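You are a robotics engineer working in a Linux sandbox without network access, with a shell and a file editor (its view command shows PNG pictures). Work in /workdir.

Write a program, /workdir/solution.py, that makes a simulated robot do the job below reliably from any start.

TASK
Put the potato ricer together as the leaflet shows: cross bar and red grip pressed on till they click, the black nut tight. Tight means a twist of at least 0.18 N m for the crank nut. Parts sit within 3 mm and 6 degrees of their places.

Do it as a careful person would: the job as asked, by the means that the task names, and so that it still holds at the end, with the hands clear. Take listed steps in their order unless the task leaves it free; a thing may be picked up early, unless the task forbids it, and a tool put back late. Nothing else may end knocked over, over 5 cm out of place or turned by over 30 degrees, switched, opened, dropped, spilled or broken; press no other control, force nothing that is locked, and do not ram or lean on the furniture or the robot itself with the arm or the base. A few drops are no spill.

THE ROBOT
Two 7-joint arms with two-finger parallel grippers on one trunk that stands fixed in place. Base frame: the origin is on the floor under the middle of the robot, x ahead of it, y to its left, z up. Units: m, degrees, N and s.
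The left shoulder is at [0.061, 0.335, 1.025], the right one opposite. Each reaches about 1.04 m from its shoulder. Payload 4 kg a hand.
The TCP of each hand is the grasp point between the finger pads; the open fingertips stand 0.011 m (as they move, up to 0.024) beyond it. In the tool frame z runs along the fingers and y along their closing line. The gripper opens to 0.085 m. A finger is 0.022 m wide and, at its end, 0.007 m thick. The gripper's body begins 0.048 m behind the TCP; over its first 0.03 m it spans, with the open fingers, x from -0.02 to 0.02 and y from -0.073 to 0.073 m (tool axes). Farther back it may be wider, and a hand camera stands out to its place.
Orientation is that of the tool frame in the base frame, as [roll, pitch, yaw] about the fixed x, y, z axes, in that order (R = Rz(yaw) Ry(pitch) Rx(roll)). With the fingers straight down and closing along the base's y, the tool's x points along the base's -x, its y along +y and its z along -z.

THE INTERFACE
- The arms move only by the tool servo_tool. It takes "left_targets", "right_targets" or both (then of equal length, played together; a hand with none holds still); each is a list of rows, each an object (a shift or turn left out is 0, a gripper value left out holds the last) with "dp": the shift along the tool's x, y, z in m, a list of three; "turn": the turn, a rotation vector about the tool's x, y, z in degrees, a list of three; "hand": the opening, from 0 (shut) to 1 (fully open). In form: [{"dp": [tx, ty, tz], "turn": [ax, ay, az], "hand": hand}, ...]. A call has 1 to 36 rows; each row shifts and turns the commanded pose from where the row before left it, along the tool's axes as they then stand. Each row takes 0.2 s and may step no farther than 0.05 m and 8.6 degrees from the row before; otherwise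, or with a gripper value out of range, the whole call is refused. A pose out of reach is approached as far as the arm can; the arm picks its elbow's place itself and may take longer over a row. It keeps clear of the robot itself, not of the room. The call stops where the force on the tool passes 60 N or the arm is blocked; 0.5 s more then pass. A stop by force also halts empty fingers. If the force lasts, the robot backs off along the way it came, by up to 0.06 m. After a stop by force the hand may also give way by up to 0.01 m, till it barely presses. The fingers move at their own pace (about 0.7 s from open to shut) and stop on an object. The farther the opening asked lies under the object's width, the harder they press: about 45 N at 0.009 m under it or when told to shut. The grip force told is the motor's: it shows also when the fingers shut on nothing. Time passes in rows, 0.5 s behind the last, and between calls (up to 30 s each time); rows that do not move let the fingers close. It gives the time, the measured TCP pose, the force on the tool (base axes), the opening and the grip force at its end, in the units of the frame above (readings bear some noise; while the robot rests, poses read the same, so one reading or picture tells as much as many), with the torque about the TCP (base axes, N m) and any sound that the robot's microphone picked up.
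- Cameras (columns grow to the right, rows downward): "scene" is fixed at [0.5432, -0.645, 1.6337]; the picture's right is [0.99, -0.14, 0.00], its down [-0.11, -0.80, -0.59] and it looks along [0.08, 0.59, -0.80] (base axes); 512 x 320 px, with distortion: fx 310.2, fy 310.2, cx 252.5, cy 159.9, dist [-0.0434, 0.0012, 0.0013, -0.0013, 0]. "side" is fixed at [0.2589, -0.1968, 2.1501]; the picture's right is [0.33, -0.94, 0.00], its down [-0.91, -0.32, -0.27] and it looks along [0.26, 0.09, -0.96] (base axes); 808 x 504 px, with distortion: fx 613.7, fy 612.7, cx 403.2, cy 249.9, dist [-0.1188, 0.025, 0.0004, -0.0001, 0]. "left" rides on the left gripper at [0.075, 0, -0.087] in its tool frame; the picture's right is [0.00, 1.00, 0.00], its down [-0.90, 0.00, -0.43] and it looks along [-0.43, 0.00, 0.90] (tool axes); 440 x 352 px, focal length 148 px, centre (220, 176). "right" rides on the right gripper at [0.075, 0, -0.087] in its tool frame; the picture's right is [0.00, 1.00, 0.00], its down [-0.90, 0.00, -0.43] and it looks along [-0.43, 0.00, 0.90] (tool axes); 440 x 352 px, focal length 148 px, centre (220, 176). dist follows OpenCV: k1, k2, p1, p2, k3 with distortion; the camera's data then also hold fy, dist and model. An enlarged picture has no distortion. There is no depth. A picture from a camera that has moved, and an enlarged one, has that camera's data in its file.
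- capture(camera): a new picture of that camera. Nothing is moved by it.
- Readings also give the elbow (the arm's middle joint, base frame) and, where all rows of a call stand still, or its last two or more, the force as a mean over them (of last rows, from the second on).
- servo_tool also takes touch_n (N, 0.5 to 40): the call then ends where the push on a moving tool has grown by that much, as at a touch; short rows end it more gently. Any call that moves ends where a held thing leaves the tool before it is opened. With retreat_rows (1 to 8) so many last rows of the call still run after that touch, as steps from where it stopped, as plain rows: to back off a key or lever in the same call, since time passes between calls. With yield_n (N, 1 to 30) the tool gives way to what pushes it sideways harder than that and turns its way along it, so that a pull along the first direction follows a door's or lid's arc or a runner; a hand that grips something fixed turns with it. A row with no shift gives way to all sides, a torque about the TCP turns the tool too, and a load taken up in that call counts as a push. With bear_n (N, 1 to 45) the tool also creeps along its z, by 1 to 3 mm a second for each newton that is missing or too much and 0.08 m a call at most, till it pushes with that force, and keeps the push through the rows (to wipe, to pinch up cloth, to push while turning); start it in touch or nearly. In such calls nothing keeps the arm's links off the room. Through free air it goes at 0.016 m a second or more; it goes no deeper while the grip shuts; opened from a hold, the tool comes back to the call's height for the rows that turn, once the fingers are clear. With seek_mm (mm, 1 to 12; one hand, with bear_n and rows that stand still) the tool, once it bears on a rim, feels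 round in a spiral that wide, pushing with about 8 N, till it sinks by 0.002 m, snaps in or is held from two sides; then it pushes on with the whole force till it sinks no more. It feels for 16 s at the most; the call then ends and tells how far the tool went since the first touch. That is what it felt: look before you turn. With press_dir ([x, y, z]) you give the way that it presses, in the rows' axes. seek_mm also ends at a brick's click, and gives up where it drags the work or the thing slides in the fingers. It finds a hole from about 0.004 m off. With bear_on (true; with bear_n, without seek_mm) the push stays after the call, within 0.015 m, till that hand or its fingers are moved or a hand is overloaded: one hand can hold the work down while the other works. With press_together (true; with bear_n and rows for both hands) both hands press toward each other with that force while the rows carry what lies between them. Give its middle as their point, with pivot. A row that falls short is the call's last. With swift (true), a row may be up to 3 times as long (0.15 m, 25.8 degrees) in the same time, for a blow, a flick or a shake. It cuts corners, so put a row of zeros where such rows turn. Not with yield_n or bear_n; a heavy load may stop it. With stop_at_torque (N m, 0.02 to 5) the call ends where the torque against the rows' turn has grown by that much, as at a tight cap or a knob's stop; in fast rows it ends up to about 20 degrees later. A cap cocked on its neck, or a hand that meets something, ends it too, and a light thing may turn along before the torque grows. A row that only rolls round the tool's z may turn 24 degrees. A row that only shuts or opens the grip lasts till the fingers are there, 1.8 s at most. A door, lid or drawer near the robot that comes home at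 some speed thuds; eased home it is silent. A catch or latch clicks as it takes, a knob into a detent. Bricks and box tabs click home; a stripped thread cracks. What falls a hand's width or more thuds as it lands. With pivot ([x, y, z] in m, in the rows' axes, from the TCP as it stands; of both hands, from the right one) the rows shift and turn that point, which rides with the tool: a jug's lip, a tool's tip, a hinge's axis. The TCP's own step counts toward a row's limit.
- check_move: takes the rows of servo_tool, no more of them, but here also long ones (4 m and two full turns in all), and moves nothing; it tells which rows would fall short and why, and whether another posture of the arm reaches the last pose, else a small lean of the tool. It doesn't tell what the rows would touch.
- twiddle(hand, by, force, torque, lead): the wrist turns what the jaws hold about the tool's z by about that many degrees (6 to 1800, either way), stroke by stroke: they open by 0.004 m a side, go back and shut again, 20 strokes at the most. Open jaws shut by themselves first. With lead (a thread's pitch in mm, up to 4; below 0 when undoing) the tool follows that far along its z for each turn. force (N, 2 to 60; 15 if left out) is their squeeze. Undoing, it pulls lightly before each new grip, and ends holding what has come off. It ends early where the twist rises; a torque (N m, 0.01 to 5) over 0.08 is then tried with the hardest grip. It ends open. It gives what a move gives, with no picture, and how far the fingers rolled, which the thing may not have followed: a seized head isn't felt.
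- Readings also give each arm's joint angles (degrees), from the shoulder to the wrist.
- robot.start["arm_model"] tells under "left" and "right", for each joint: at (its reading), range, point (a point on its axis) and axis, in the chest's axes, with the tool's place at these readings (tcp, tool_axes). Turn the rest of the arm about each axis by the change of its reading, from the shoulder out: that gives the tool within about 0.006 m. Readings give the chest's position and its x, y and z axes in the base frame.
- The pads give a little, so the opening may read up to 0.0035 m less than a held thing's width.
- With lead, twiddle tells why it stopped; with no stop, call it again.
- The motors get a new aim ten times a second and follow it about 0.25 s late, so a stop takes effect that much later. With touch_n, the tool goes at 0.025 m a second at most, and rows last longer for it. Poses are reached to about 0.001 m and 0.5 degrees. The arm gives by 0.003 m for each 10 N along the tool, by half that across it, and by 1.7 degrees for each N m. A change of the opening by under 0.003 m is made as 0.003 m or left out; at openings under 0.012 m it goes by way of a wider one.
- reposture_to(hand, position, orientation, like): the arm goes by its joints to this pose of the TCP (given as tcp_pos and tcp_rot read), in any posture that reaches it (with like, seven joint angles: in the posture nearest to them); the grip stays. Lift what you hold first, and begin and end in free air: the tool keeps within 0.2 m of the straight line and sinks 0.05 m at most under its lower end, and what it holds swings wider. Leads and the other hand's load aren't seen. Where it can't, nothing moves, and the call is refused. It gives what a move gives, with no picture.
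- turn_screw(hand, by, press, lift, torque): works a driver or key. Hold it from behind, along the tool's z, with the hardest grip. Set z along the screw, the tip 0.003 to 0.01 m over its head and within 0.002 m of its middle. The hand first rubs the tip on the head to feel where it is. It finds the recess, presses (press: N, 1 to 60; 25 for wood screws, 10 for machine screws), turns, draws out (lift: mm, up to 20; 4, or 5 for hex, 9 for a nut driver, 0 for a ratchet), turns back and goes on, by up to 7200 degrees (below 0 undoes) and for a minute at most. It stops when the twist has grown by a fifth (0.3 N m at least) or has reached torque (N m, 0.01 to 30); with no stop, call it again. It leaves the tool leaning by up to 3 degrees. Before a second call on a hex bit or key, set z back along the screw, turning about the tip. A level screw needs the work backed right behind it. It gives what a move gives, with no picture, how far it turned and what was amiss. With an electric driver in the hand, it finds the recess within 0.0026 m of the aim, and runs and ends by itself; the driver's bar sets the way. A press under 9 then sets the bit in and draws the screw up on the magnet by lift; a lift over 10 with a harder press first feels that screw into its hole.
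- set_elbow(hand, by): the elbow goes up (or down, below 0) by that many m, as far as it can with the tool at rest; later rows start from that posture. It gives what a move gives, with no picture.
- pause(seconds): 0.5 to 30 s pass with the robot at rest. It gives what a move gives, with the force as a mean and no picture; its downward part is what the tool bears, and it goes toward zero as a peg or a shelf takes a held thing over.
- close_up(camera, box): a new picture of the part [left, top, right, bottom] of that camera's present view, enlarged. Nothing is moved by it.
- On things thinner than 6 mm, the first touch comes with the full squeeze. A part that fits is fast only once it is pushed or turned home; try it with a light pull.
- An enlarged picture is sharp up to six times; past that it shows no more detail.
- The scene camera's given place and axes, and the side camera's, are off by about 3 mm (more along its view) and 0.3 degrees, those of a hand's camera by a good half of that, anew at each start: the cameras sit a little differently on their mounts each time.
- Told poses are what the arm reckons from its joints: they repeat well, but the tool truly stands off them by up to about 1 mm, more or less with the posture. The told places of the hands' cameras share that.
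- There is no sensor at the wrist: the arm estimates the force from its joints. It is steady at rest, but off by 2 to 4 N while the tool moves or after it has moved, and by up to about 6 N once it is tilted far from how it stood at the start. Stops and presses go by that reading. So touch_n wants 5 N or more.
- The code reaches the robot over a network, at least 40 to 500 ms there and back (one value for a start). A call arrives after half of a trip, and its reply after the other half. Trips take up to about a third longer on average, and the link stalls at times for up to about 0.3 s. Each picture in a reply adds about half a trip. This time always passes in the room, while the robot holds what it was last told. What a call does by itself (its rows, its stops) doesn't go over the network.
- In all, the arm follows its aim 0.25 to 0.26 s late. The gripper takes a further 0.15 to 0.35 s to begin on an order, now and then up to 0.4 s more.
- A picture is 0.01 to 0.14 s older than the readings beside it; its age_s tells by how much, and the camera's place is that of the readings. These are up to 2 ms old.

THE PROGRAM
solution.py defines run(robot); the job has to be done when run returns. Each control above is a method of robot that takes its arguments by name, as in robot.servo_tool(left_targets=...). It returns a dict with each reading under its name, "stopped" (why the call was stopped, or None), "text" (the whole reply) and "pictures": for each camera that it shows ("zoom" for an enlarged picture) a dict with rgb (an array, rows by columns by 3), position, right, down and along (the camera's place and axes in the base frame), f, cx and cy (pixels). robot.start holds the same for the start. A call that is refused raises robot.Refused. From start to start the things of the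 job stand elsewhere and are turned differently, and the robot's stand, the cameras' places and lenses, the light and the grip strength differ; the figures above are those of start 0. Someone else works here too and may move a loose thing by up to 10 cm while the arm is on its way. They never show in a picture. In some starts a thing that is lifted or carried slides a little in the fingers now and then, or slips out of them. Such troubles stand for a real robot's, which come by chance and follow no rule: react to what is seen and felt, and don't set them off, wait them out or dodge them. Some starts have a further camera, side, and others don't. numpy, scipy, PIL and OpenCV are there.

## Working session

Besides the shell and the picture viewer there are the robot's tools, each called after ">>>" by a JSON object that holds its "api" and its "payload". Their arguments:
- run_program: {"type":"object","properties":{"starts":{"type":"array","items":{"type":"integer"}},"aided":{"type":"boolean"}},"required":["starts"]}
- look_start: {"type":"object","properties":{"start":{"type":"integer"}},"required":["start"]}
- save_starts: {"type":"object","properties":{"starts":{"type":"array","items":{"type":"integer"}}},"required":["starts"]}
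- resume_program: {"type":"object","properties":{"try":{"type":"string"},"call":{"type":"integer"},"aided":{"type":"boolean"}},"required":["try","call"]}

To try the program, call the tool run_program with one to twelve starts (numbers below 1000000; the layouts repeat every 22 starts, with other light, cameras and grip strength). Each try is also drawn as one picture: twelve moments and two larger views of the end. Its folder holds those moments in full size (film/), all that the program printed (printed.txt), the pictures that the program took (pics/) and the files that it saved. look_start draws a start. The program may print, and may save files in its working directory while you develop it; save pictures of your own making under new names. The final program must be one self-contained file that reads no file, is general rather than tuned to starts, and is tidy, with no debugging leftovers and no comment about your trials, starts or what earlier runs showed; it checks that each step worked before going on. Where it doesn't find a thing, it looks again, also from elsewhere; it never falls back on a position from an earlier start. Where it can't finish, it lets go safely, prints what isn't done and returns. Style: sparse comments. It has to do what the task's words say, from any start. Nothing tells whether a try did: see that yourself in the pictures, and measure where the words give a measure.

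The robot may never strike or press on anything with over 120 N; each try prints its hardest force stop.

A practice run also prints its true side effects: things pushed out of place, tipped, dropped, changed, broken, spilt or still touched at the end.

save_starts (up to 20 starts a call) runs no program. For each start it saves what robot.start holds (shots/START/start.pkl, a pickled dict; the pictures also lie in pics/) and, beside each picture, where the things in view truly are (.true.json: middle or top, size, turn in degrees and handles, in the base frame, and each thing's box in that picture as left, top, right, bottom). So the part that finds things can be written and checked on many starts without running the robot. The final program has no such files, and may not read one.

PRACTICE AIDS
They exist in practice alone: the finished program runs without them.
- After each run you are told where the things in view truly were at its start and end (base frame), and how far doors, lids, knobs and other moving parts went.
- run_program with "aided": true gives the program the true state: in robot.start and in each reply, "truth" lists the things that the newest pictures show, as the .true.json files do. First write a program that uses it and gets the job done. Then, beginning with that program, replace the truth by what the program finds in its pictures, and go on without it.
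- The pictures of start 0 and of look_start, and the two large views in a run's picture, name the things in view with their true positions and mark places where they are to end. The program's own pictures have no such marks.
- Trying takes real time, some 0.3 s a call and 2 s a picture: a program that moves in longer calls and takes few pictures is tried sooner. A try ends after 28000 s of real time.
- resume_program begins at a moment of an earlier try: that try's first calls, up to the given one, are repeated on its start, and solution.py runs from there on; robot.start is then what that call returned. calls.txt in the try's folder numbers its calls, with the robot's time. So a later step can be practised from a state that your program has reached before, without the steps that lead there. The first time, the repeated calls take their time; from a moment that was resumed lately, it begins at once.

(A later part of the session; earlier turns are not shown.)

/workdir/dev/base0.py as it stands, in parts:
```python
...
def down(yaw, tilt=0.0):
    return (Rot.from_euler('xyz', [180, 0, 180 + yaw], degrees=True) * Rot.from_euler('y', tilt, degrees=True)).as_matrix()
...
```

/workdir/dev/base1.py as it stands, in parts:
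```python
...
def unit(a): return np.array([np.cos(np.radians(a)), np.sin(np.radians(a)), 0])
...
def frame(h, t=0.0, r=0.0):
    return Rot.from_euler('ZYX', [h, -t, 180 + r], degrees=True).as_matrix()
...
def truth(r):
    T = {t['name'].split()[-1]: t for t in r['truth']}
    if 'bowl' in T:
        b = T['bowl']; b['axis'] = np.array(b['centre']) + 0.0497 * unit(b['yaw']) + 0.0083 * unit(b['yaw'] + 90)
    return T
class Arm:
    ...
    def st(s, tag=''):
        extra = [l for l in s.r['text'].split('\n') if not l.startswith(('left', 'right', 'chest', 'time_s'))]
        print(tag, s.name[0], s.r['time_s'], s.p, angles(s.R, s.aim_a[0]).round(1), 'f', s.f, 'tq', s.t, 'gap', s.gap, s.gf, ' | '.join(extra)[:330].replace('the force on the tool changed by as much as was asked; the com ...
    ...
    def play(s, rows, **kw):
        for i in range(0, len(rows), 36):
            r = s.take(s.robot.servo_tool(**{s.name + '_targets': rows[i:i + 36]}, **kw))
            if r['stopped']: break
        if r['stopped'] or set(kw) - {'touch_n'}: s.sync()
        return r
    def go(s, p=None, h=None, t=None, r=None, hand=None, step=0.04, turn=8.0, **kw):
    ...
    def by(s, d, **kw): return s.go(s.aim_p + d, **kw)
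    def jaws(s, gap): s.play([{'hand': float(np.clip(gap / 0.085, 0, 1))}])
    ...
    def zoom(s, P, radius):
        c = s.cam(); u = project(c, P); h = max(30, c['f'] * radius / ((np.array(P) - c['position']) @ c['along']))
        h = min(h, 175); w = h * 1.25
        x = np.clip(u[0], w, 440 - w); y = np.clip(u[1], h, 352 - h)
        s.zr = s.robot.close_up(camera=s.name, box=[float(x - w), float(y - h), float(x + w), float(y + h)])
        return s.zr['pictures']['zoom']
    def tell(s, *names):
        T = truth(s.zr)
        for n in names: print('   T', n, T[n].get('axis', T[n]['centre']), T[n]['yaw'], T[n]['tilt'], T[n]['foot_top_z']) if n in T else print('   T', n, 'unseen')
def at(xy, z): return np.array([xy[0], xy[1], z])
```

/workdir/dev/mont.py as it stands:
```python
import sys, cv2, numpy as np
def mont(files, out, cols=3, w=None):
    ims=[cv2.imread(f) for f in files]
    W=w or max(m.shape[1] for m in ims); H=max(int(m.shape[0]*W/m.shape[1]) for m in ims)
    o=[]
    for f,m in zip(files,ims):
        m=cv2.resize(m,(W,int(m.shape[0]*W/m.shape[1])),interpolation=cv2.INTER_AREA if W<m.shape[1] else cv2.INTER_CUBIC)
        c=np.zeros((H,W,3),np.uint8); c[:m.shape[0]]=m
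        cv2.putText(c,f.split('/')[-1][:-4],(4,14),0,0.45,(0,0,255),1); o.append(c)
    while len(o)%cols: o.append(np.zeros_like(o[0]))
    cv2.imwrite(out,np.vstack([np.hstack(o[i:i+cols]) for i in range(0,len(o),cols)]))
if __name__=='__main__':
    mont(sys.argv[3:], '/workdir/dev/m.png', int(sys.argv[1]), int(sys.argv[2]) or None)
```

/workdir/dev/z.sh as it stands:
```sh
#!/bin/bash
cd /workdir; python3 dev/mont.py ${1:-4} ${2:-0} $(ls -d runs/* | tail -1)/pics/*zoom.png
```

View /workdir/dev/m.png

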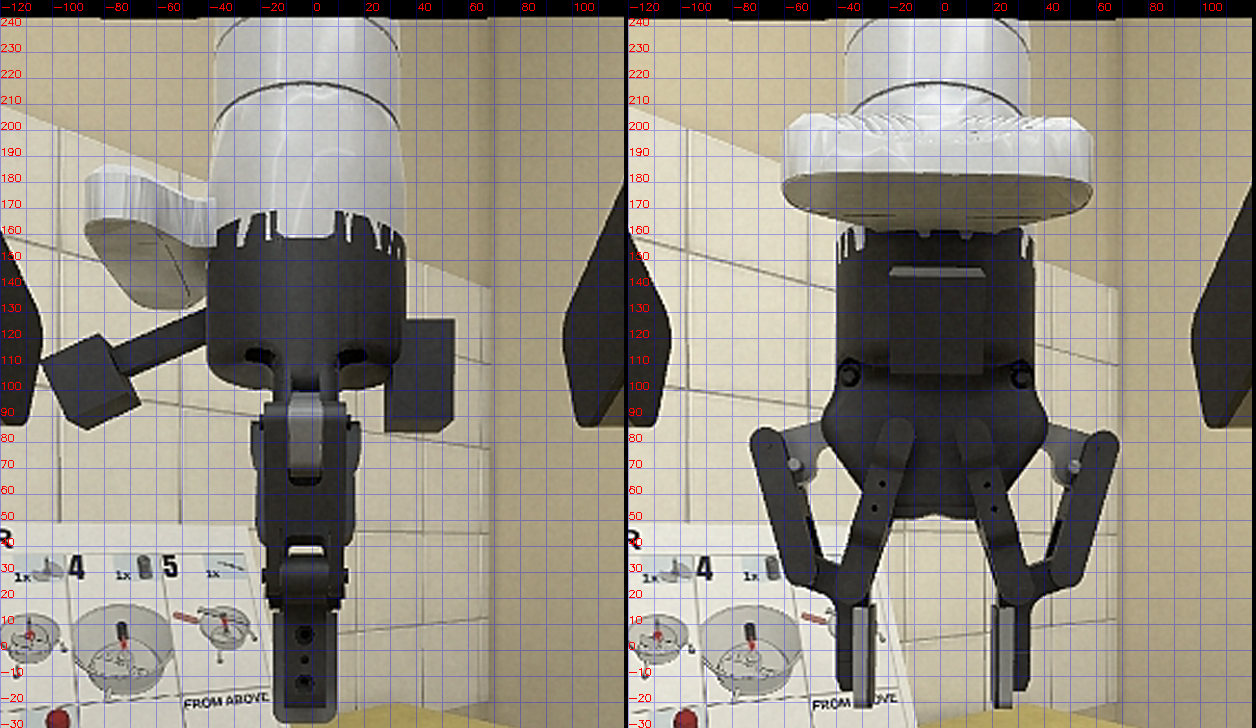

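```bash
cd /workdir
cat > dev/e10.py <<'E'
def run(robot):
    L, R = Arm(robot, 'left'), Arm(robot, 'right')
    B = np.array([0.6255, 0.0215, 0]); by = -91
    L.by(0.08 * unit(140) + 0.05 * Z)
    R.go(at(B, 0.899), h=150, t=0, r=0); R.jaws(0); R.go(h=150 - 214); R.jaws(0.045); R.go(at(B, 0.96)); R.zoom(at(B, 0.87), 0.1); R.tell('arm', 'bowl', 'nut')
    R.go([0.5, -0.3, 1.0], h=0)
    g = np.array([0.535, 0.296, 0.754]) - 0.004 * unit(128)
    L.go(at(g, 0.95), h=128, t=0, hand=0.55); L.go(at(g, 0.80)); L.zoom(g, 0.025)
    F = frame(128, 42); p = g - 0.017 * F[:, 2]
    L.go(p - 0.04 * F[:, 2], t=42); L.go(p); L.jaws(0); L.st('grip held'); L.zoom(g, 0.025); L.tell('grip')
    L.by(0.04 * Z); L.go(t=-43); L.zoom(L.p + 0.017 * L.R[:, 2], 0.025); L.tell('grip')
    L.by(-0.04 * Z, step=0.003, touch_n=5); L.st('stood'); L.zoom(L.p + 0.017 * L.R[:, 2], 0.025); L.jaws(0.045); L.by(0.05 * Z); L.zoom(g, 0.025); L.tell('grip')
    T = truth(L.zr); g = T['grip']['centre']; a = truth(R.zr)['arm']
    P = np.array(a['centre']) + 0.038 * unit(a['yaw'])
    L.go(at(g, 0.83), t=0, h=0); L.go(at(g, 0.782)); L.jaws(0); L.st('grip held'); L.zoom(at(g, 0.76), 0.025)
    L.go(at(g, 0.95)); L.go(at(P, 0.95), h=-60); L.zoom(at(P, 0.9), 0.025); L.tell('grip', 'arm')
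    L.go(at(P, 0.90), step=0.002, touch_n=6); L.st('grip down'); L.zoom(at(P, 0.88), 0.025); L.tell('grip', 'arm')
    L.jaws(0.045); L.go(at(P, 0.95)); L.jaws(0); L.zoom(at(P, 0.88), 0.025); L.tell('grip', 'arm')
    L.go(at(P, 0.92), step=0.002, touch_n=5); L.st('touch')
    for n in (8, 14, 20, 28, 36, 45):
        L.play([{}] * 3, bear_n=n); L.st(f'bear {n}'); T = truth(L.r); print('   ', [(k, T[k]['centre'], T[k]['yaw'], T[k]['tilt']) for k in ('grip', 'arm', 'bowl') if k in T])
        if 'heard' in L.r['text']: break
    L.go(at(P, 0.96)); L.zoom(at(P, 0.88), 0.04); L.tell('grip', 'arm', 'bowl')
E
cat dev/base1.py dev/e10.py > solution.py
```

```text
(no output)
```

>>> {"api": "resume_program", "payload": {"try": "013_start7", "call": 107, "aided": true}}

```text
start 7: the program ran to its end; ended at 430 s after 50 calls; force stops 0; side effects: none; picture: runs/015_start7/film.png
truly, at the start (base frame, m): ricer bowl middle [0.618, 0.072, 0.792], turned -91.0 degrees; sieve disc middle [0.619, -0.456, 0.751], turned 154.0 degrees; pressing paddle middle [0.752, -0.241, 0.794], turned 75.0 degrees; coil spring middle [0.632, -0.183, 0.76], turned 121.0 degrees; crank arm middle [0.746, 0.302, 0.754], turned 69.0 degrees; cross bar middle [0.598, 0.271, 0.752], turned -98.0 degrees; crank nut middle [0.78, -0.055, 0.749], turned 131.0 degrees; crank grip middle [0.535, 0.296, 0.753], turned 128.0 degrees
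truly, at the end (base frame, m): ricer bowl middle [0.618, 0.072, 0.792], turned -93.0 degrees; sieve disc middle [0.623, 0.022, 0.781], turned 173.0 degrees; pressing paddle middle [0.623, 0.022, 0.827], turned 111.0 degrees; coil spring middle [0.623, 0.021, 0.822], turned 138.0 degrees; crank arm middle [0.64, -0.009, 0.872], turned -61.0 degrees; cross bar middle [0.624, 0.022, 0.845], turned -93.0 degrees; crank nut middle [0.624, 0.021, 0.88], turned 68.0 degrees; crank grip middle [0.644, -0.019, 0.789], turned 132.0 degrees; potato ricer leaflet middle [0.99, 0.005, 0.873], turned -104.0 degrees
.64, -0.008, 0.873] -62.0 0 [0.859, 0.887]
grip down l 411.9 [ 0.6566 -0.0346  0.9279] [-59.1   0.6   0.2] f [-1.2  0.3  1.6] tq [-0.03 -0.1   0.11] gap 0.0276 37.0 stopped in row 15 (left hand): touch
   T grip [0.657, -0.036, 0.905] 69.0 1 [0.885, 0.925]
   T arm [0.64, -0.009, 0.872] -62.0 1 [0.857, 0.887]
!! go [ 0.6604 -0.0412  0.95  ] l 415.0 [ 0.6579 -0.0388  0.9443] [-59.1   0.7   0.2] f [-1.5 -1.6  0.1] tq [ 0.13 -0.13 -0.07] gap 0.0453 0.0 
   T grip [0.644, -0.019, 0.789] 132.0 77 [0.766, 0.813]
   T arm [0.64, -0.009, 0.872] -62.0 1 [0.857, 0.887]
!! go [ 0.6604 -0.0412  0.92  ] l 420.3 [ 0.6585 -0.0394  0.9144] [-59.    0.7   0.3] f [-0.9 -0.6  0.5] tq [-0.04 -0.05  0.21] gap 0.0 29.6 
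touch l 420.3 [ 0.6585 -0.0394  0.9144] [-59.    0.7   0.3] f [-0.9 -0.6  0.5] tq [-0.04 -0.05  0.21] gap 0.0 29.6 
bear 8 l 421.5 [ 0.6589 -0.0399  0.9103] [-59.1   1.1   0.4] f [-0.1 -2.3  5.7] tq [ 0.09 -0.05  0.02] gap 0.0 29.7 
    [('grip', [0.644, -0.019, 0.789], 132.0, 77), ('arm', [0.64, -0.009, 0.872], -62.0, 1), ('bowl', [0.618, 0.072, 0.792], -93.0, 0)]
bear 14 l 422.7 [ 0.6593 -0.0399  0.91  ] [-59.    1.3   0.4] f [-1.8 -0.7 12.2] tq [-0.01  0.05  0.06] gap 0.0 30.1 
    [('grip', [0.644, -0.019, 0.789], 132.0, 77), ('arm', [0.641, -0.009, 0.872], -62.0, 2), ('bowl', [0.618, 0.072, 0.792], -93.0, 0)]
bear 20 l 423.9 [ 0.6597 -0.0397  0.9096] [-58.9   1.5   0.6] f [-2.1  0.  19.5] tq [0.01 0.06 0.08] gap 0.0 29.8 
    [('grip', [0.644, -0.019, 0.789], 132.0, 77), ('arm', [0.641, -0.009, 0.872], -62.0, 2), ('bowl', [0.618, 0.072, 0.792], -93.0, 0)]
bear 28 l 425.1 [ 0.6597 -0.0396  0.9095] [-58.9   1.7   0.6] f [-3.7  1.2 26.4] tq [0.05 0.13 0.09] gap 0.0 29.4 
    [('grip', [0.644, -0.019, 0.789], 132.0, 77), ('arm', [0.641, -0.009, 0.872], -61.0, 2), ('bowl', [0.618, 0.072, 0.792], -93.0, 0)]
bear 36 l 426.4 [ 0.6599 -0.0395  0.9094] [-58.7   2.    0.7] f [-6.5  2.9 33.9] tq [0.09 0.24 0.15] gap 0.0 27.0 
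    [('grip', [0.644, -0.019, 0.789], 133.0, 77), ('arm', [0.641, -0.009, 0.872], -61.0, 2), ('bowl', [0.618, 0.072, 0.792], -93.0, 0)]
bear 45 l 427.6 [ 0.6604 -0.0395  0.9091] [-58.6   2.2   0.7] f [-8.9  4.1 43.5] tq [0.13 0.31 0.2 ] gap 0.0 27.2 
    [('grip', [0.645, -0.019, 0.789], 133.0, 77), ('arm', [0.641, -0.009, 0.872], -61.0, 2), ('bowl', [0.618, 0.072, 0.792], -93.0, 0)]
   T grip [0.644, -0.019, 0.789] 132.0 77 [0.766, 0.813]
   T arm [0.64, -0.009, 0.872] -61.0 1 [0.857, 0.887]
   T bowl [0.6237 0.0219 0.792 ] -93.0 0 [0.74, 0.844]
```

```bash
cd /workdir; dev/z.sh 4 400; d=$(ls -d runs/* | tail -1); echo $d; head -12 $d/printed.txt | cut -c1-200
```

```text
runs/015_start7
   T arm [0.642, -0.008, 0.873] -61.0 0 [0.858, 0.887]
   T bowl [0.6254 0.0222 0.792 ] -91.0 0 [0.74, 0.844]
   T nut [0.626, 0.022, 0.88] 68.0 0 [0.87, 0.889]
!! go [0.5609 0.2628 0.7964] l 382.2 [0.5609 0.2645 0.801 ] [128.7  40.5  -0.7] f [-6.5  6.7  7.8] tq [-1.09 -0.91  0.09] gap 0.0468 0.1 
grip held l 385.3 [0.5435 0.2847 0.7662] [128.2  42.2  -0.3] f [-4.   4.   1.1] tq [-0.6  -0.28  0.13] gap 0.0276 36.8 
   T grip [0.534, 0.296, 0.753] 130.0 85 [0.738, 0.769]
   T grip [0.551, 0.275, 0.79] 128.0 0 [0.771, 0.81]
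stood l 393.9 [0.5451 0.2833 0.7753] [128. -43.   0.] f [-0.3 -2.4  1. ] tq [ 0.07 -0.05  0.08] gap 0.0276 36.3 stopped in row 14 (left hand): touch
   T grip [0.551, 0.274, 0.759] 128.0 0 [0.74, 0.779]
grip held l 402.7 [0.55   0.2744 0.7824] [0.  0.1 0.1] f [-0.7 -0.8  0.3] tq [ 0.05 -0.03  0.16] gap 0.0276 36.2 
!! go [ 0.6604 -0.0412  0.95  ] l 408.2 [ 0.6568 -0.0344  0.9495] [-59.1   0.5   0.1] f [-0.1 -0.7  0.4] tq [-0.04  0.17  0.13] gap 0.0276 36.5 
   T grip [0.657, -0.036, 0.927] 69.0 0 [0.907, 0.946]
```

View /workdir/dev/m.png

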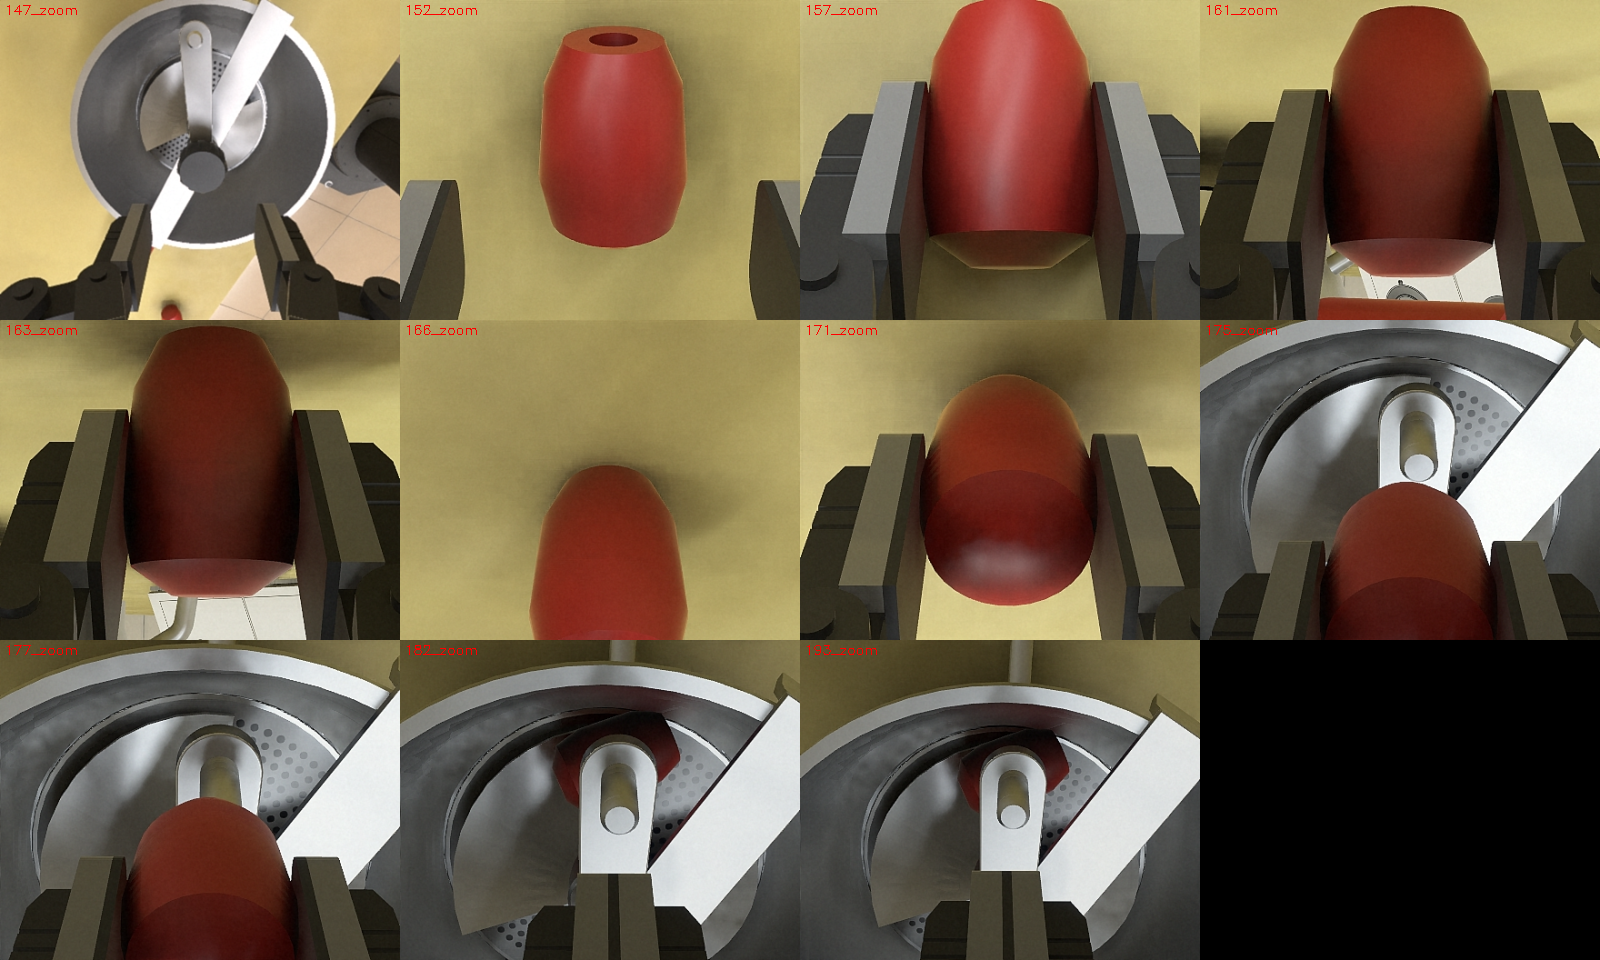

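```bash
cd /workdir
sed -i 's/R.go(h=150 - 214)/R.go(h=150 - 94)/; s/L.go(at(P, 0.95), h=-60)/L.go(at(P, 0.95), h=0)/; s/L.go(at(P, 0.90), step=0.002/L.go(at(P, 0.895), step=0.002/' dev/e10.py
python3 - <<'E'
s=open('/workdir/dev/e10.py').read()
s=s.replace("a = truth(R.zr)['arm']","a = truth(L.zr).get('arm') or truth(R.zr)['arm']").replace("L.go(p - 0.04 * F[:, 2], t=42)","L.go(p + 0.02 * Z, t=42)").replace("L.zoom(g, 0.025); L.tell('grip')\n    T","L.zoom(g + 0.005 * Z, 0.03); L.tell('grip')\n    T")
s=s.replace("L.go(at(g, 0.95)); L.go(at(P, 0.95), h=0)","L.go(at(g, 0.95)); L.go(at(P, 0.96), h=0); L.zoom(at(P, 0.9), 0.1); a = truth(L.zr)['arm']; P = np.array(a['centre']) + 0.038 * unit(a['yaw']); L.go(at(P, 0.94))")
s=s.replace("L.jaws(0.045); L.go(at(P, 0.95)); L.jaws(0)","L.jaws(0.045); L.go(at(P, 0.955)); L.jaws(0)")
open('/workdir/dev/e10.py','w').write(s)
E
cat dev/base1.py dev/e10.py > solution.py
```

```text
(no output)
```

>>> {"api": "resume_program", "payload": {"try": "013_start7", "call": 107, "aided": true}}

```text
start 7: the program ran to its end; ended at 431 s after 54 calls; force stops 0; side effects: none; picture: runs/016_start7/film.png
truly, at the start (base frame, m): ricer bowl middle [0.618, 0.072, 0.792], turned -91.0 degrees; sieve disc middle [0.619, -0.456, 0.751], turned 154.0 degrees; pressing paddle middle [0.752, -0.241, 0.794], turned 75.0 degrees; coil spring middle [0.632, -0.183, 0.76], turned 121.0 degrees; crank arm middle [0.746, 0.302, 0.754], turned 69.0 degrees; cross bar middle [0.598, 0.271, 0.752], turned -98.0 degrees; crank nut middle [0.78, -0.055, 0.749], turned 131.0 degrees; crank grip middle [0.535, 0.296, 0.753], turned 128.0 degrees
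truly, at the end (base frame, m): ricer bowl middle [0.619, 0.071, 0.792], turned -97.0 degrees; sieve disc middle [0.621, 0.019, 0.781], turned 169.0 degrees; pressing paddle middle [0.622, 0.019, 0.827], turned -136.0 degrees; coil spring middle [0.622, 0.019, 0.822], turned -107.0 degrees; crank arm middle [0.643, 0.046, 0.872], turned 52.0 degrees; cross bar middle [0.622, 0.02, 0.845], turned -96.0 degrees; crank nut middle [0.622, 0.019, 0.88], turned -179.0 degrees; crank grip middle [0.8, 0.442, 0.753], turned -164.0 degrees; potato ricer leaflet middle [0.99, 0.005, 0.873], turned -104.0 degrees
74] [128.  -42.7   0. ] f [-0.1 -2.5  1.6] tq [0.34 0.   0.24] gap 0.0276 36.7 stopped in row 13 (left hand): touch
   T grip [0.552, 0.273, 0.759] 128.0 0 [0.74, 0.779]
grip held l 405.2 [0.5515 0.2729 0.7809] [ 0.   0.1 -0.1] f [-1.1  0.2  0.3] tq [-0.16 -0.04  0.09] gap 0.0276 37.0 
   T grip [0.667, 0.077, 0.919] 128.0 0 [0.899, 0.938]
   T arm [0.642, 0.047, 0.873] 53.0 0 [0.859, 0.887]
grip down l 413.5 [0.6665 0.0774 0.9266] [ 0.   0.3 -0.2] f [-1.7 -1.4  1.8] tq [ 0.12 -0.14  0.07] gap 0.0276 37.1 stopped in row 10 (left hand): touch
   T grip [0.668, 0.077, 0.905] 128.0 0 [0.885, 0.924]
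   T arm [0.643, 0.048, 0.872] 52.0 1 [0.857, 0.887]
   T grip [0.8, 0.442, 0.753] -164.0 85 [0.734, 0.772]
   T arm [0.642, 0.047, 0.872] 52.0 0 [0.858, 0.887]
touch l 421.5 [0.6646 0.0772 0.9204] [ 0.   0.1 -0.2] f [-1.1 -0.6  1.5] tq [-0.17 -0.04  0.01] gap 0.0 30.2 
bear 8 l 422.7 [0.6647 0.0769 0.9148] [ 0.   0.2 -0.2] f [-1.3 -0.9  0.9] tq [-0.08 -0.19  0.08] gap 0.0 29.6 
    [('grip', [0.8, 0.442, 0.753], -164.0, 85), ('arm', [0.642, 0.047, 0.872], 52.0, 0), ('bowl', [0.619, 0.071, 0.792], -97.0, 0)]
bear 14 l 423.9 [0.6664 0.0779 0.9101] [ 0.1  0.5 -0.1] f [-0.4  0.8  9.2] tq [ 0.02 -0.02 -0.02] gap 0.0 29.6 
    [('grip', [0.8, 0.442, 0.753], -164.0, 85), ('arm', [0.644, 0.048, 0.872], 52.0, 1), ('bowl', [0.619, 0.071, 0.792], -97.0, 0)]
bear 20 l 425.1 [0.6673 0.0775 0.9097] [ 0.   0.9 -0.3] f [-0.9  1.  19.2] tq [-0.05  0.04 -0.09] gap 0.0 29.8 
    [('grip', [0.8, 0.442, 0.753], -164.0, 85), ('arm', [0.644, 0.047, 0.872], 51.0, 2), ('bowl', [0.619, 0.071, 0.792], -97.0, 0)]
bear 28 l 426.4 [0.6679 0.0771 0.9097] [ 0.   1.1 -0.5] f [-2.1  1.6 26. ] tq [-0.05  0.11 -0.14] gap 0.0 27.1 
    [('grip', [0.8, 0.442, 0.753], -164.0, 85), ('arm', [0.645, 0.047, 0.872], 51.0, 2), ('bowl', [0.619, 0.071, 0.792], -97.0, 0)]
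bear 36 l 427.6 [0.6684 0.0765 0.9091] [-0.1  1.5 -0.7] f [-3.6  2.1 34.1] tq [-0.02  0.1  -0.17] gap 0.0 26.8 
    [('grip', [0.8, 0.442, 0.753], -164.0, 85), ('arm', [0.645, 0.047, 0.872], 50.0, 2), ('bowl', [0.619, 0.071, 0.792], -97.0, 0)]
bear 45 l 428.8 [0.6696 0.0756 0.9091] [-0.1  1.9 -0.9] f [-6.3  2.7 43.9] tq [-0.03  0.12 -0.23] gap 0.0 27.4 
    [('grip', [0.8, 0.442, 0.753], -164.0, 85), ('arm', [0.646, 0.046, 0.872], 49.0, 2), ('bowl', [0.619, 0.071, 0.792], -97.0, 0)]
   T grip [0.8, 0.442, 0.753] -164.0 85 [0.734, 0.772]
   T arm [0.643, 0.046, 0.872] 52.0 0 [0.858, 0.887]
   T bowl [0.6212 0.0207 0.792 ] -97.0 0 [0.74, 0.844]
```

```bash
cd /workdir; python3 - <<'E'
s=open('/workdir/dev/e10.py').read()
s=s.replace("    L.jaws(0.045); L.go(at(P, 0.955))","""    for n, kw in ((8, {}), (12, dict(seek_mm=3)), (18, {}), (24, {})):
        L.play([{}] * 4, bear_n=n, **kw); L.st(f'held bear {n}'); T = truth(L.r); print('   ', [(k, T[k]['centre'], T[k]['yaw'], T[k]['tilt']) for k in ('grip', 'arm', 'bowl') if k in T])
        if 'heard' in L.r['text']: break
    L.zoom(at(P, 0.88), 0.025); P = truth(L.zr)['grip']['centre']
    L.jaws(0.045); L.go(at(P, 0.955))""").replace("(8, 14, 20, 28, 36, 45)", "(20, 28, 36, 45)").replace("L.go(at(P, 0.92), step=0.002, touch_n=5)","L.go(at(P, 0.92), step=0.003, touch_n=5)")
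open('/workdir/dev/e10.py','w').write(s)
E
cat dev/base1.py dev/e10.py > solution.py
```

```text
(no output)
```

>>> {"api": "resume_program", "payload": {"try": "013_start7", "call": 107, "aided": true}}

```text
start 7: the program ran to its end; ended at 438 s after 56 calls; force stops 0; side effects: none; picture: runs/017_start7/film.png
truly, at the start (base frame, m): ricer bowl middle [0.618, 0.072, 0.792], turned -91.0 degrees; sieve disc middle [0.619, -0.456, 0.751], turned 154.0 degrees; pressing paddle middle [0.752, -0.241, 0.794], turned 75.0 degrees; coil spring middle [0.632, -0.183, 0.76], turned 121.0 degrees; crank arm middle [0.746, 0.302, 0.754], turned 69.0 degrees; cross bar middle [0.598, 0.271, 0.752], turned -98.0 degrees; crank nut middle [0.78, -0.055, 0.749], turned 131.0 degrees; crank grip middle [0.535, 0.296, 0.753], turned 128.0 degrees
truly, at the end (base frame, m): ricer bowl middle [0.62, 0.07, 0.792], turned -96.0 degrees; sieve disc middle [0.623, 0.018, 0.781], turned 170.0 degrees; pressing paddle middle [0.623, 0.018, 0.828], turned -137.0 degrees; coil spring middle [0.623, 0.018, 0.822], turned -111.0 degrees; crank arm middle [0.645, 0.045, 0.872], turned 51.0 degrees; cross bar middle [0.623, 0.019, 0.845], turned -96.0 degrees; crank nut middle [0.624, 0.019, 0.88], turned 180.0 degrees; crank grip middle [0.668, 0.073, 0.883], turned 132.0 degrees; potato ricer leaflet middle [0.99, 0.005, 0.873], turned -104.0 degrees
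.0, 1), ('bowl', [0.62, 0.07, 0.792], -96.0, 0)]
held bear 12 l 419.4 [0.6661 0.0764 0.9066] [ 0.2  0.9 -1.5] f [-1.6 -1.6  1.4] tq [0.   0.06 0.13] gap 0.0276 37.5 the left tool went since the first touch: [-0.0022, 0.0012, -0.0209] | stopped in row 4 (left hand): it sank and bears again, or is held from two sides; the commanded pose is now the measured one
    [('grip', [0.668, 0.076, 0.884], 129.0, 3), ('arm', [0.645, 0.047, 0.872], 52.0, 2), ('bowl', [0.62, 0.07, 0.792], -96.0, 0)]
held bear 18 l 420.9 [0.6673 0.0757 0.9058] [ 0.2  1.4 -1.7] f [-4.1 -0.9 16.8] tq [0.03 0.03 0.12] gap 0.0276 36.9 
    [('grip', [0.669, 0.075, 0.884], 129.0, 2), ('arm', [0.646, 0.046, 0.872], 51.0, 2), ('bowl', [0.62, 0.07, 0.792], -96.0, 0)]
held bear 24 l 422.3 [0.6678 0.0747 0.9047] [ 0.1  1.7 -1.8] f [-5.1 -0.7 21.4] tq [0.19 0.04 0.12] gap 0.0273 36.8 heard: snap
    [('grip', [0.669, 0.074, 0.883], 129.0, 2), ('arm', [0.646, 0.046, 0.872], 50.0, 2), ('bowl', [0.62, 0.07, 0.792], -96.0, 0)]
   T grip [0.668, 0.074, 0.883] 129.0 1 [0.863, 0.903]
   T arm [0.645, 0.046, 0.872] 50.0 1 [0.857, 0.887]
touch l 430.8 [0.6696 0.0744 0.9276] [ 0.1  1.4 -2. ] f [-0.8  0.2  1.4] tq [-0.03 -0.13  0.23] gap 0.0 30.1 stopped in row 12 (left hand): touch
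bear 20 l 432.1 [0.6708 0.0736 0.9274] [ 0.1  2.  -2.2] f [-2.3  1.7 16. ] tq [-0.06  0.04  0.11] gap 0.0 29.5 
    [('grip', [0.67, 0.073, 0.883], 129.0, 1), ('arm', [0.646, 0.046, 0.872], 50.0, 1), ('bowl', [0.62, 0.07, 0.792], -96.0, 0)]
bear 28 l 433.3 [0.6714 0.0734 0.9271] [ 0.2  2.3 -2.2] f [-3.3  3.1 25.9] tq [0.05 0.2  0.03] gap 0.0 27.0 
    [('grip', [0.67, 0.073, 0.883], 129.0, 2), ('arm', [0.647, 0.045, 0.872], 49.0, 2), ('bowl', [0.62, 0.07, 0.792], -96.0, 0)]
bear 36 l 434.5 [0.672  0.0729 0.927 ] [ 0.2  2.5 -2.4] f [-5.3  3.3 34.2] tq [0.03 0.27 0.03] gap 0.0 27.9 
    [('grip', [0.671, 0.072, 0.883], 129.0, 2), ('arm', [0.647, 0.045, 0.872], 48.0, 2), ('bowl', [0.62, 0.07, 0.792], -96.0, 0)]
bear 45 l 435.7 [0.6729 0.0723 0.9271] [ 0.2  2.9 -2.5] f [-6.3  4.6 42.6] tq [0.08 0.37 0.06] gap 0.0 27.1 
    [('grip', [0.672, 0.071, 0.883], 129.0, 2), ('arm', [0.647, 0.045, 0.872], 48.0, 2), ('bowl', [0.62, 0.07, 0.792], -96.0, 0)]
!! go [0.669 0.074 0.96 ] l 437.3 [0.6669 0.073  0.9555] [-0.2  2.6 -2.5] f [-1.1 -0.5 -1.2] tq [ 0.02 -0.09  0.11] gap 0.0 29.8 
   T grip [0.668, 0.073, 0.883] 132.0 1 [0.863, 0.903]
   T arm [0.645, 0.045, 0.872] 51.0 1 [0.857, 0.887]
   T bowl [0.6231 0.0197 0.792 ] -96.0 0 [0.74, 0.844]
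```

```bash
cd /workdir; d=$(ls -d runs/* | tail -1); echo $d; grep -A3 "grip down" $d/printed.txt | cut -c1-250; python3 dev/mont.py 4 400 $(ls $d/pics/*zoom.png | tail -4)
```

```text
runs/017_start7
grip down l 409.5 [0.6684 0.0755 0.9274] [ 0.1 -0.  -0.1] f [-1.  -0.6  1.4] tq [-0.03  0.05  0.1 ] gap 0.0276 36.3 stopped in row 10 (left hand): touch
   T grip [0.669, 0.075, 0.905] 128.0 0 [0.885, 0.924]
   T arm [0.644, 0.047, 0.872] 52.0 1 [0.857, 0.887]
held bear 8 l 411.1 [0.6686 0.0753 0.9273] [ 0.2  0.3 -0.2] f [-1.   0.3  7.8] tq [ 0.   -0.05  0.16] gap 0.0276 36.8 
```

View /workdir/dev/m.png

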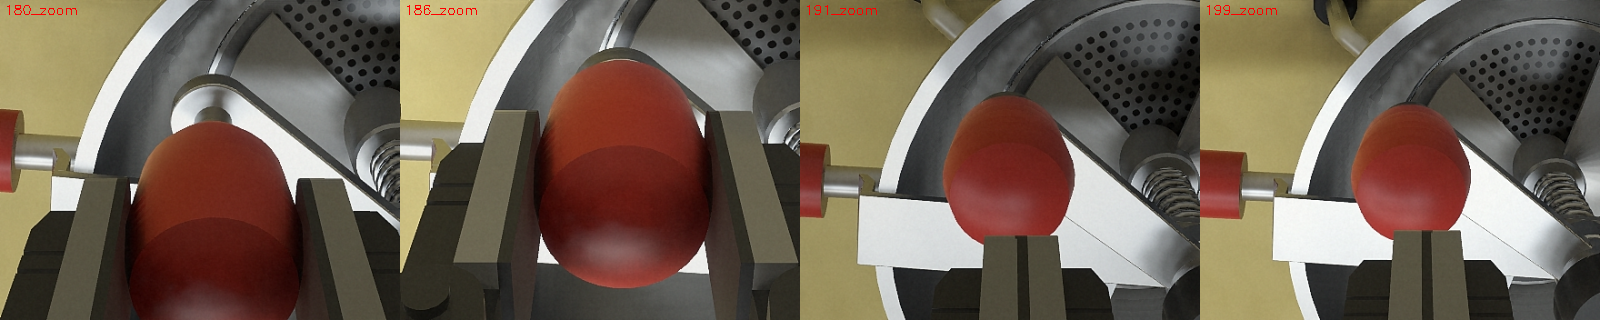

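```bash
cd /workdir
cat > dev/e11.py <<'E'
def run(robot):
    L, R = Arm(robot, 'left'), Arm(robot, 'right')
    T = truth(robot.start); B = T['bowl']['axis']; log = []
    def snap(A, tag, box):
        r = robot.close_up(camera=A.name, box=box)
        log.append(dict(tag=tag, arm=A.name, cam=r['pictures']['zoom'], p=A.p, R=A.R, gap=A.gap, q=A.q, truth=r['truth']))
    def look(A, tag, P, rad):
        c = A.zoom(P, rad); log.append(dict(tag=tag, arm=A.name, cam=c, p=A.p, R=A.R, gap=A.gap, q=A.q, truth=A.zr['truth']))
    for A, s in ((L, 1), (R, -1)):
        A.go([0.60, 0.27 * s, 1.05], h=0, t=8, r=0)
    for A, s in ((L, 1), (R, -1)):
        snap(A, 'survey', [50, 8, 280, 192]); snap(A, 'survey', [160, 8, 390, 192])
    R.go([0.5, -0.45, 1.0])
    for A, s in ((L, 1), (R, -1)):
        A.go([0.60, 0.36 * s, 0.90], h=0, t=0)
        snap(A, 'open', [145, 165, 295, 285]); snap(A, 'mid', [105, 8, 335, 192])
        A.go([0.60, 0.36 * s, 0.94])
        for h, t, dx in ((-30 * s, 20, 0.0), (-120 * s, 0, 0.07), (60 * s, 0, 0.07), (150 * s, -20, 0.0)):
            A.go(at(B + dx * unit(150 * s), 0.93), h=h, t=t); look(A, 'rim', at(B, 0.844), 0.1)
        A.go([0.5, 0.45 * s, 1.0])
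    pickle.dump(log, open('log.pkl', 'wb'))
E
cat dev/base1.py dev/e11.py > solution.py
```

```text
(no output)
```

>>> {"api": "run_program", "payload": {"starts": [7,0,6,16], "aided": true}}

```text
start 7: the program ran to its end; ended at 55 s after 34 calls; force stops 0; side effects: none; picture: runs/018_start7/film.png
truly, at the start (base frame, m): ricer bowl middle [0.618, 0.072, 0.792], turned -91.0 degrees; sieve disc middle [0.619, -0.456, 0.751], turned 154.0 degrees; pressing paddle middle [0.752, -0.241, 0.794], turned 75.0 degrees; coil spring middle [0.632, -0.183, 0.76], turned 121.0 degrees; crank arm middle [0.746, 0.302, 0.754], turned 69.0 degrees; cross bar middle [0.598, 0.271, 0.752], turned -98.0 degrees; crank nut middle [0.78, -0.055, 0.749], turned 131.0 degrees; crank grip middle [0.535, 0.296, 0.753], turned 128.0 degrees
truly, at the end (base frame, m): ricer bowl middle [0.618, 0.072, 0.792], turned -91.0 degrees; sieve disc middle [0.619, -0.456, 0.751], turned 154.0 degrees; pressing paddle middle [0.752, -0.241, 0.794], turned 75.0 degrees; coil spring middle [0.632, -0.183, 0.76], turned 121.0 degrees; crank arm middle [0.746, 0.302, 0.754], turned 69.0 degrees; cross bar middle [0.598, 0.271, 0.752], turned -98.0 degrees; crank nut middle [0.78, -0.055, 0.749], turned 131.0 degrees; crank grip middle [0.535, 0.296, 0.753], turned 128.0 degrees

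start 0: the program ran to its end; ended at 58 s after 34 calls; force stops 0; side effects: none; picture: runs/018_start0/film.png
truly, at the start (base frame, m): ricer bowl middle [0.708, -0.015, 0.792], turned -110.0 degrees; sieve disc middle [0.586, -0.351, 0.751], turned -89.0 degrees; pressing paddle middle [0.76, -0.286, 0.794], turned -72.0 degrees; coil spring middle [0.763, -0.391, 0.76], turned 9.0 degrees; crank arm middle [0.67, 0.269, 0.754], turned 75.0 degrees; cross bar middle [0.66, 0.058, 0.752], turned -92.0 degrees; crank nut middle [0.527, -0.137, 0.749], turned 153.0 degrees; crank grip middle [0.884, 0.233, 0.753], turned 33.0 degrees
truly, at the end (base frame, m): ricer bowl middle [0.708, -0.015, 0.792], turned -110.0 degrees; sieve disc middle [0.586, -0.351, 0.751], turned -89.0 degrees; pressing paddle middle [0.76, -0.286, 0.794], turned -72.0 degrees; coil spring middle [0.763, -0.391, 0.76], turned 9.0 degrees; crank arm middle [0.67, 0.269, 0.754], turned 75.0 degrees; cross bar middle [0.66, 0.058, 0.752], turned -92.0 degrees; crank nut middle [0.527, -0.137, 0.749], turned 153.0 degrees; crank grip middle [0.884, 0.233, 0.753], turned 33.0 degrees

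start 6: the program ran to its end; ended at 59 s after 37 calls; force stops 0; side effects: none; picture: runs/018_start6/film.png
truly, at the start (base frame, m): ricer bowl middle [0.647, 0.047, 0.792], turned -85.0 degrees; sieve disc middle [0.554, -0.347, 0.751], turned -82.0 degrees; pressing paddle middle [0.641, -0.187, 0.794], turned -95.0 degrees; coil spring middle [0.794, -0.28, 0.76], turned -151.0 degrees; crank arm middle [0.7, 0.326, 0.754], turned 172.0 degrees; cross bar middle [0.58, 0.143, 0.752], turned -97.0 degrees; crank nut middle [0.501, -0.158, 0.749], turned -42.0 degrees; crank grip middle [0.821, 0.075, 0.753], turned -98.0 degrees
truly, at the end (base frame, m): ricer bowl middle [0.647, 0.047, 0.792], turned -85.0 degrees; sieve disc middle [0.554, -0.347, 0.751], turned -82.0 degrees; pressing paddle middle [0.641, -0.187, 0.794], turned -95.0 degrees; coil spring middle [0.794, -0.28, 0.76], turned -151.0 degrees; crank arm middle [0.7, 0.326, 0.754], turned 172.0 degrees; cross bar middle [0.58, 0.143, 0.752], turned -97.0 degrees; crank nut middle [0.501, -0.158, 0.749], turned -42.0 degrees; crank grip middle [0.821, 0.075, 0.753], turned -98.0 degrees

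start 16: the program ran to its end; ended at 55 s after 33 calls; force stops 0; side effects: none; picture: runs/018_start16/film.png
truly, at the start (base frame, m): ricer bowl middle [0.625, -0.005, 0.792], turned -95.0 degrees; sieve disc middle [0.602, -0.375, 0.751], turned 1.0 degrees; pressing paddle middle [0.772, -0.337, 0.794], turned -46.0 degrees; coil spring middle [0.581, -0.195, 0.76], turned 61.0 degrees; crank arm middle [0.72, 0.395, 0.754], turned 71.0 degrees; cross bar middle [0.624, 0.098, 0.752], turned -80.0 degrees; crank nut middle [0.776, -0.012, 0.749], turned -127.0 degrees; crank grip middle [0.721, 0.216, 0.753], turned 18.0 degrees
truly, at the end (base frame, m): ricer bowl middle [0.625, -0.005, 0.792], turned -95.0 degrees; sieve disc middle [0.602, -0.375, 0.751], turned 1.0 degrees; pressing paddle middle [0.772, -0.337, 0.794], turned -46.0 degrees; coil spring middle [0.581, -0.195, 0.76], turned 61.0 degrees; crank arm middle [0.72, 0.395, 0.754], turned 71.0 degrees; cross bar middle [0.624, 0.098, 0.752], turned -80.0 degrees; crank nut middle [0.776, -0.012, 0.749], turned -127.0 degrees; crank grip middle [0.721, 0.216, 0.753], turned 18.0 degrees
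```

```bash
cd /workdir; ls runs | tail -4; ls runs/018*; python3 dev/mont.py 4 440 $(ls runs/019*/pics/*zoom.png | head -10) $(ls runs/020*/pics/*zoom.png | head -2)
```

```text
018_start0
018_start16
018_start6
018_start7
runs/018_start0:
calls.txt
film
film.png
log.pkl
pics
printed.txt
solution.py

runs/018_start16:
calls.txt
film
film.png
log.pkl
pics
printed.txt
solution.py

runs/018_start6:
calls.txt
film
film.png
log.pkl
pics
printed.txt
solution.py

runs/018_start7:
calls.txt
film
film.png
log.pkl
pics
printed.txt
solution.pyls: cannot access 'runs/019*/pics/*zoom.png': No such file or directory
ls: cannot access 'runs/020*/pics/*zoom.png': No such file or directory
Traceback (most recent call last):
  File "/workdir/dev/mont.py", line 13, in <module>
    mont(sys.argv[3:], '/workdir/dev/m.png', int(sys.argv[1]), int(sys.argv[2]) or None)
    ~~~~^^^^^^^^^^^^^^^^^^^^^^^^^^^^^^^^^^^^^^^^^^^^^^^^^^^^^^^^^^^^^^^^^^^^^^^^^^^^^^^^
  File "/workdir/dev/mont.py", line 4, in mont
    W=w or max(m.shape[1] for m in ims); H=max(int(m.shape[0]*W/m.shape[1]) for m in ims)
                                           ~~~^^^^^^^^^^^^^^^^^^^^^^^^^^^^^^^^^^^^^^^^^^^
ValueError: max() iterable argument is empty
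```

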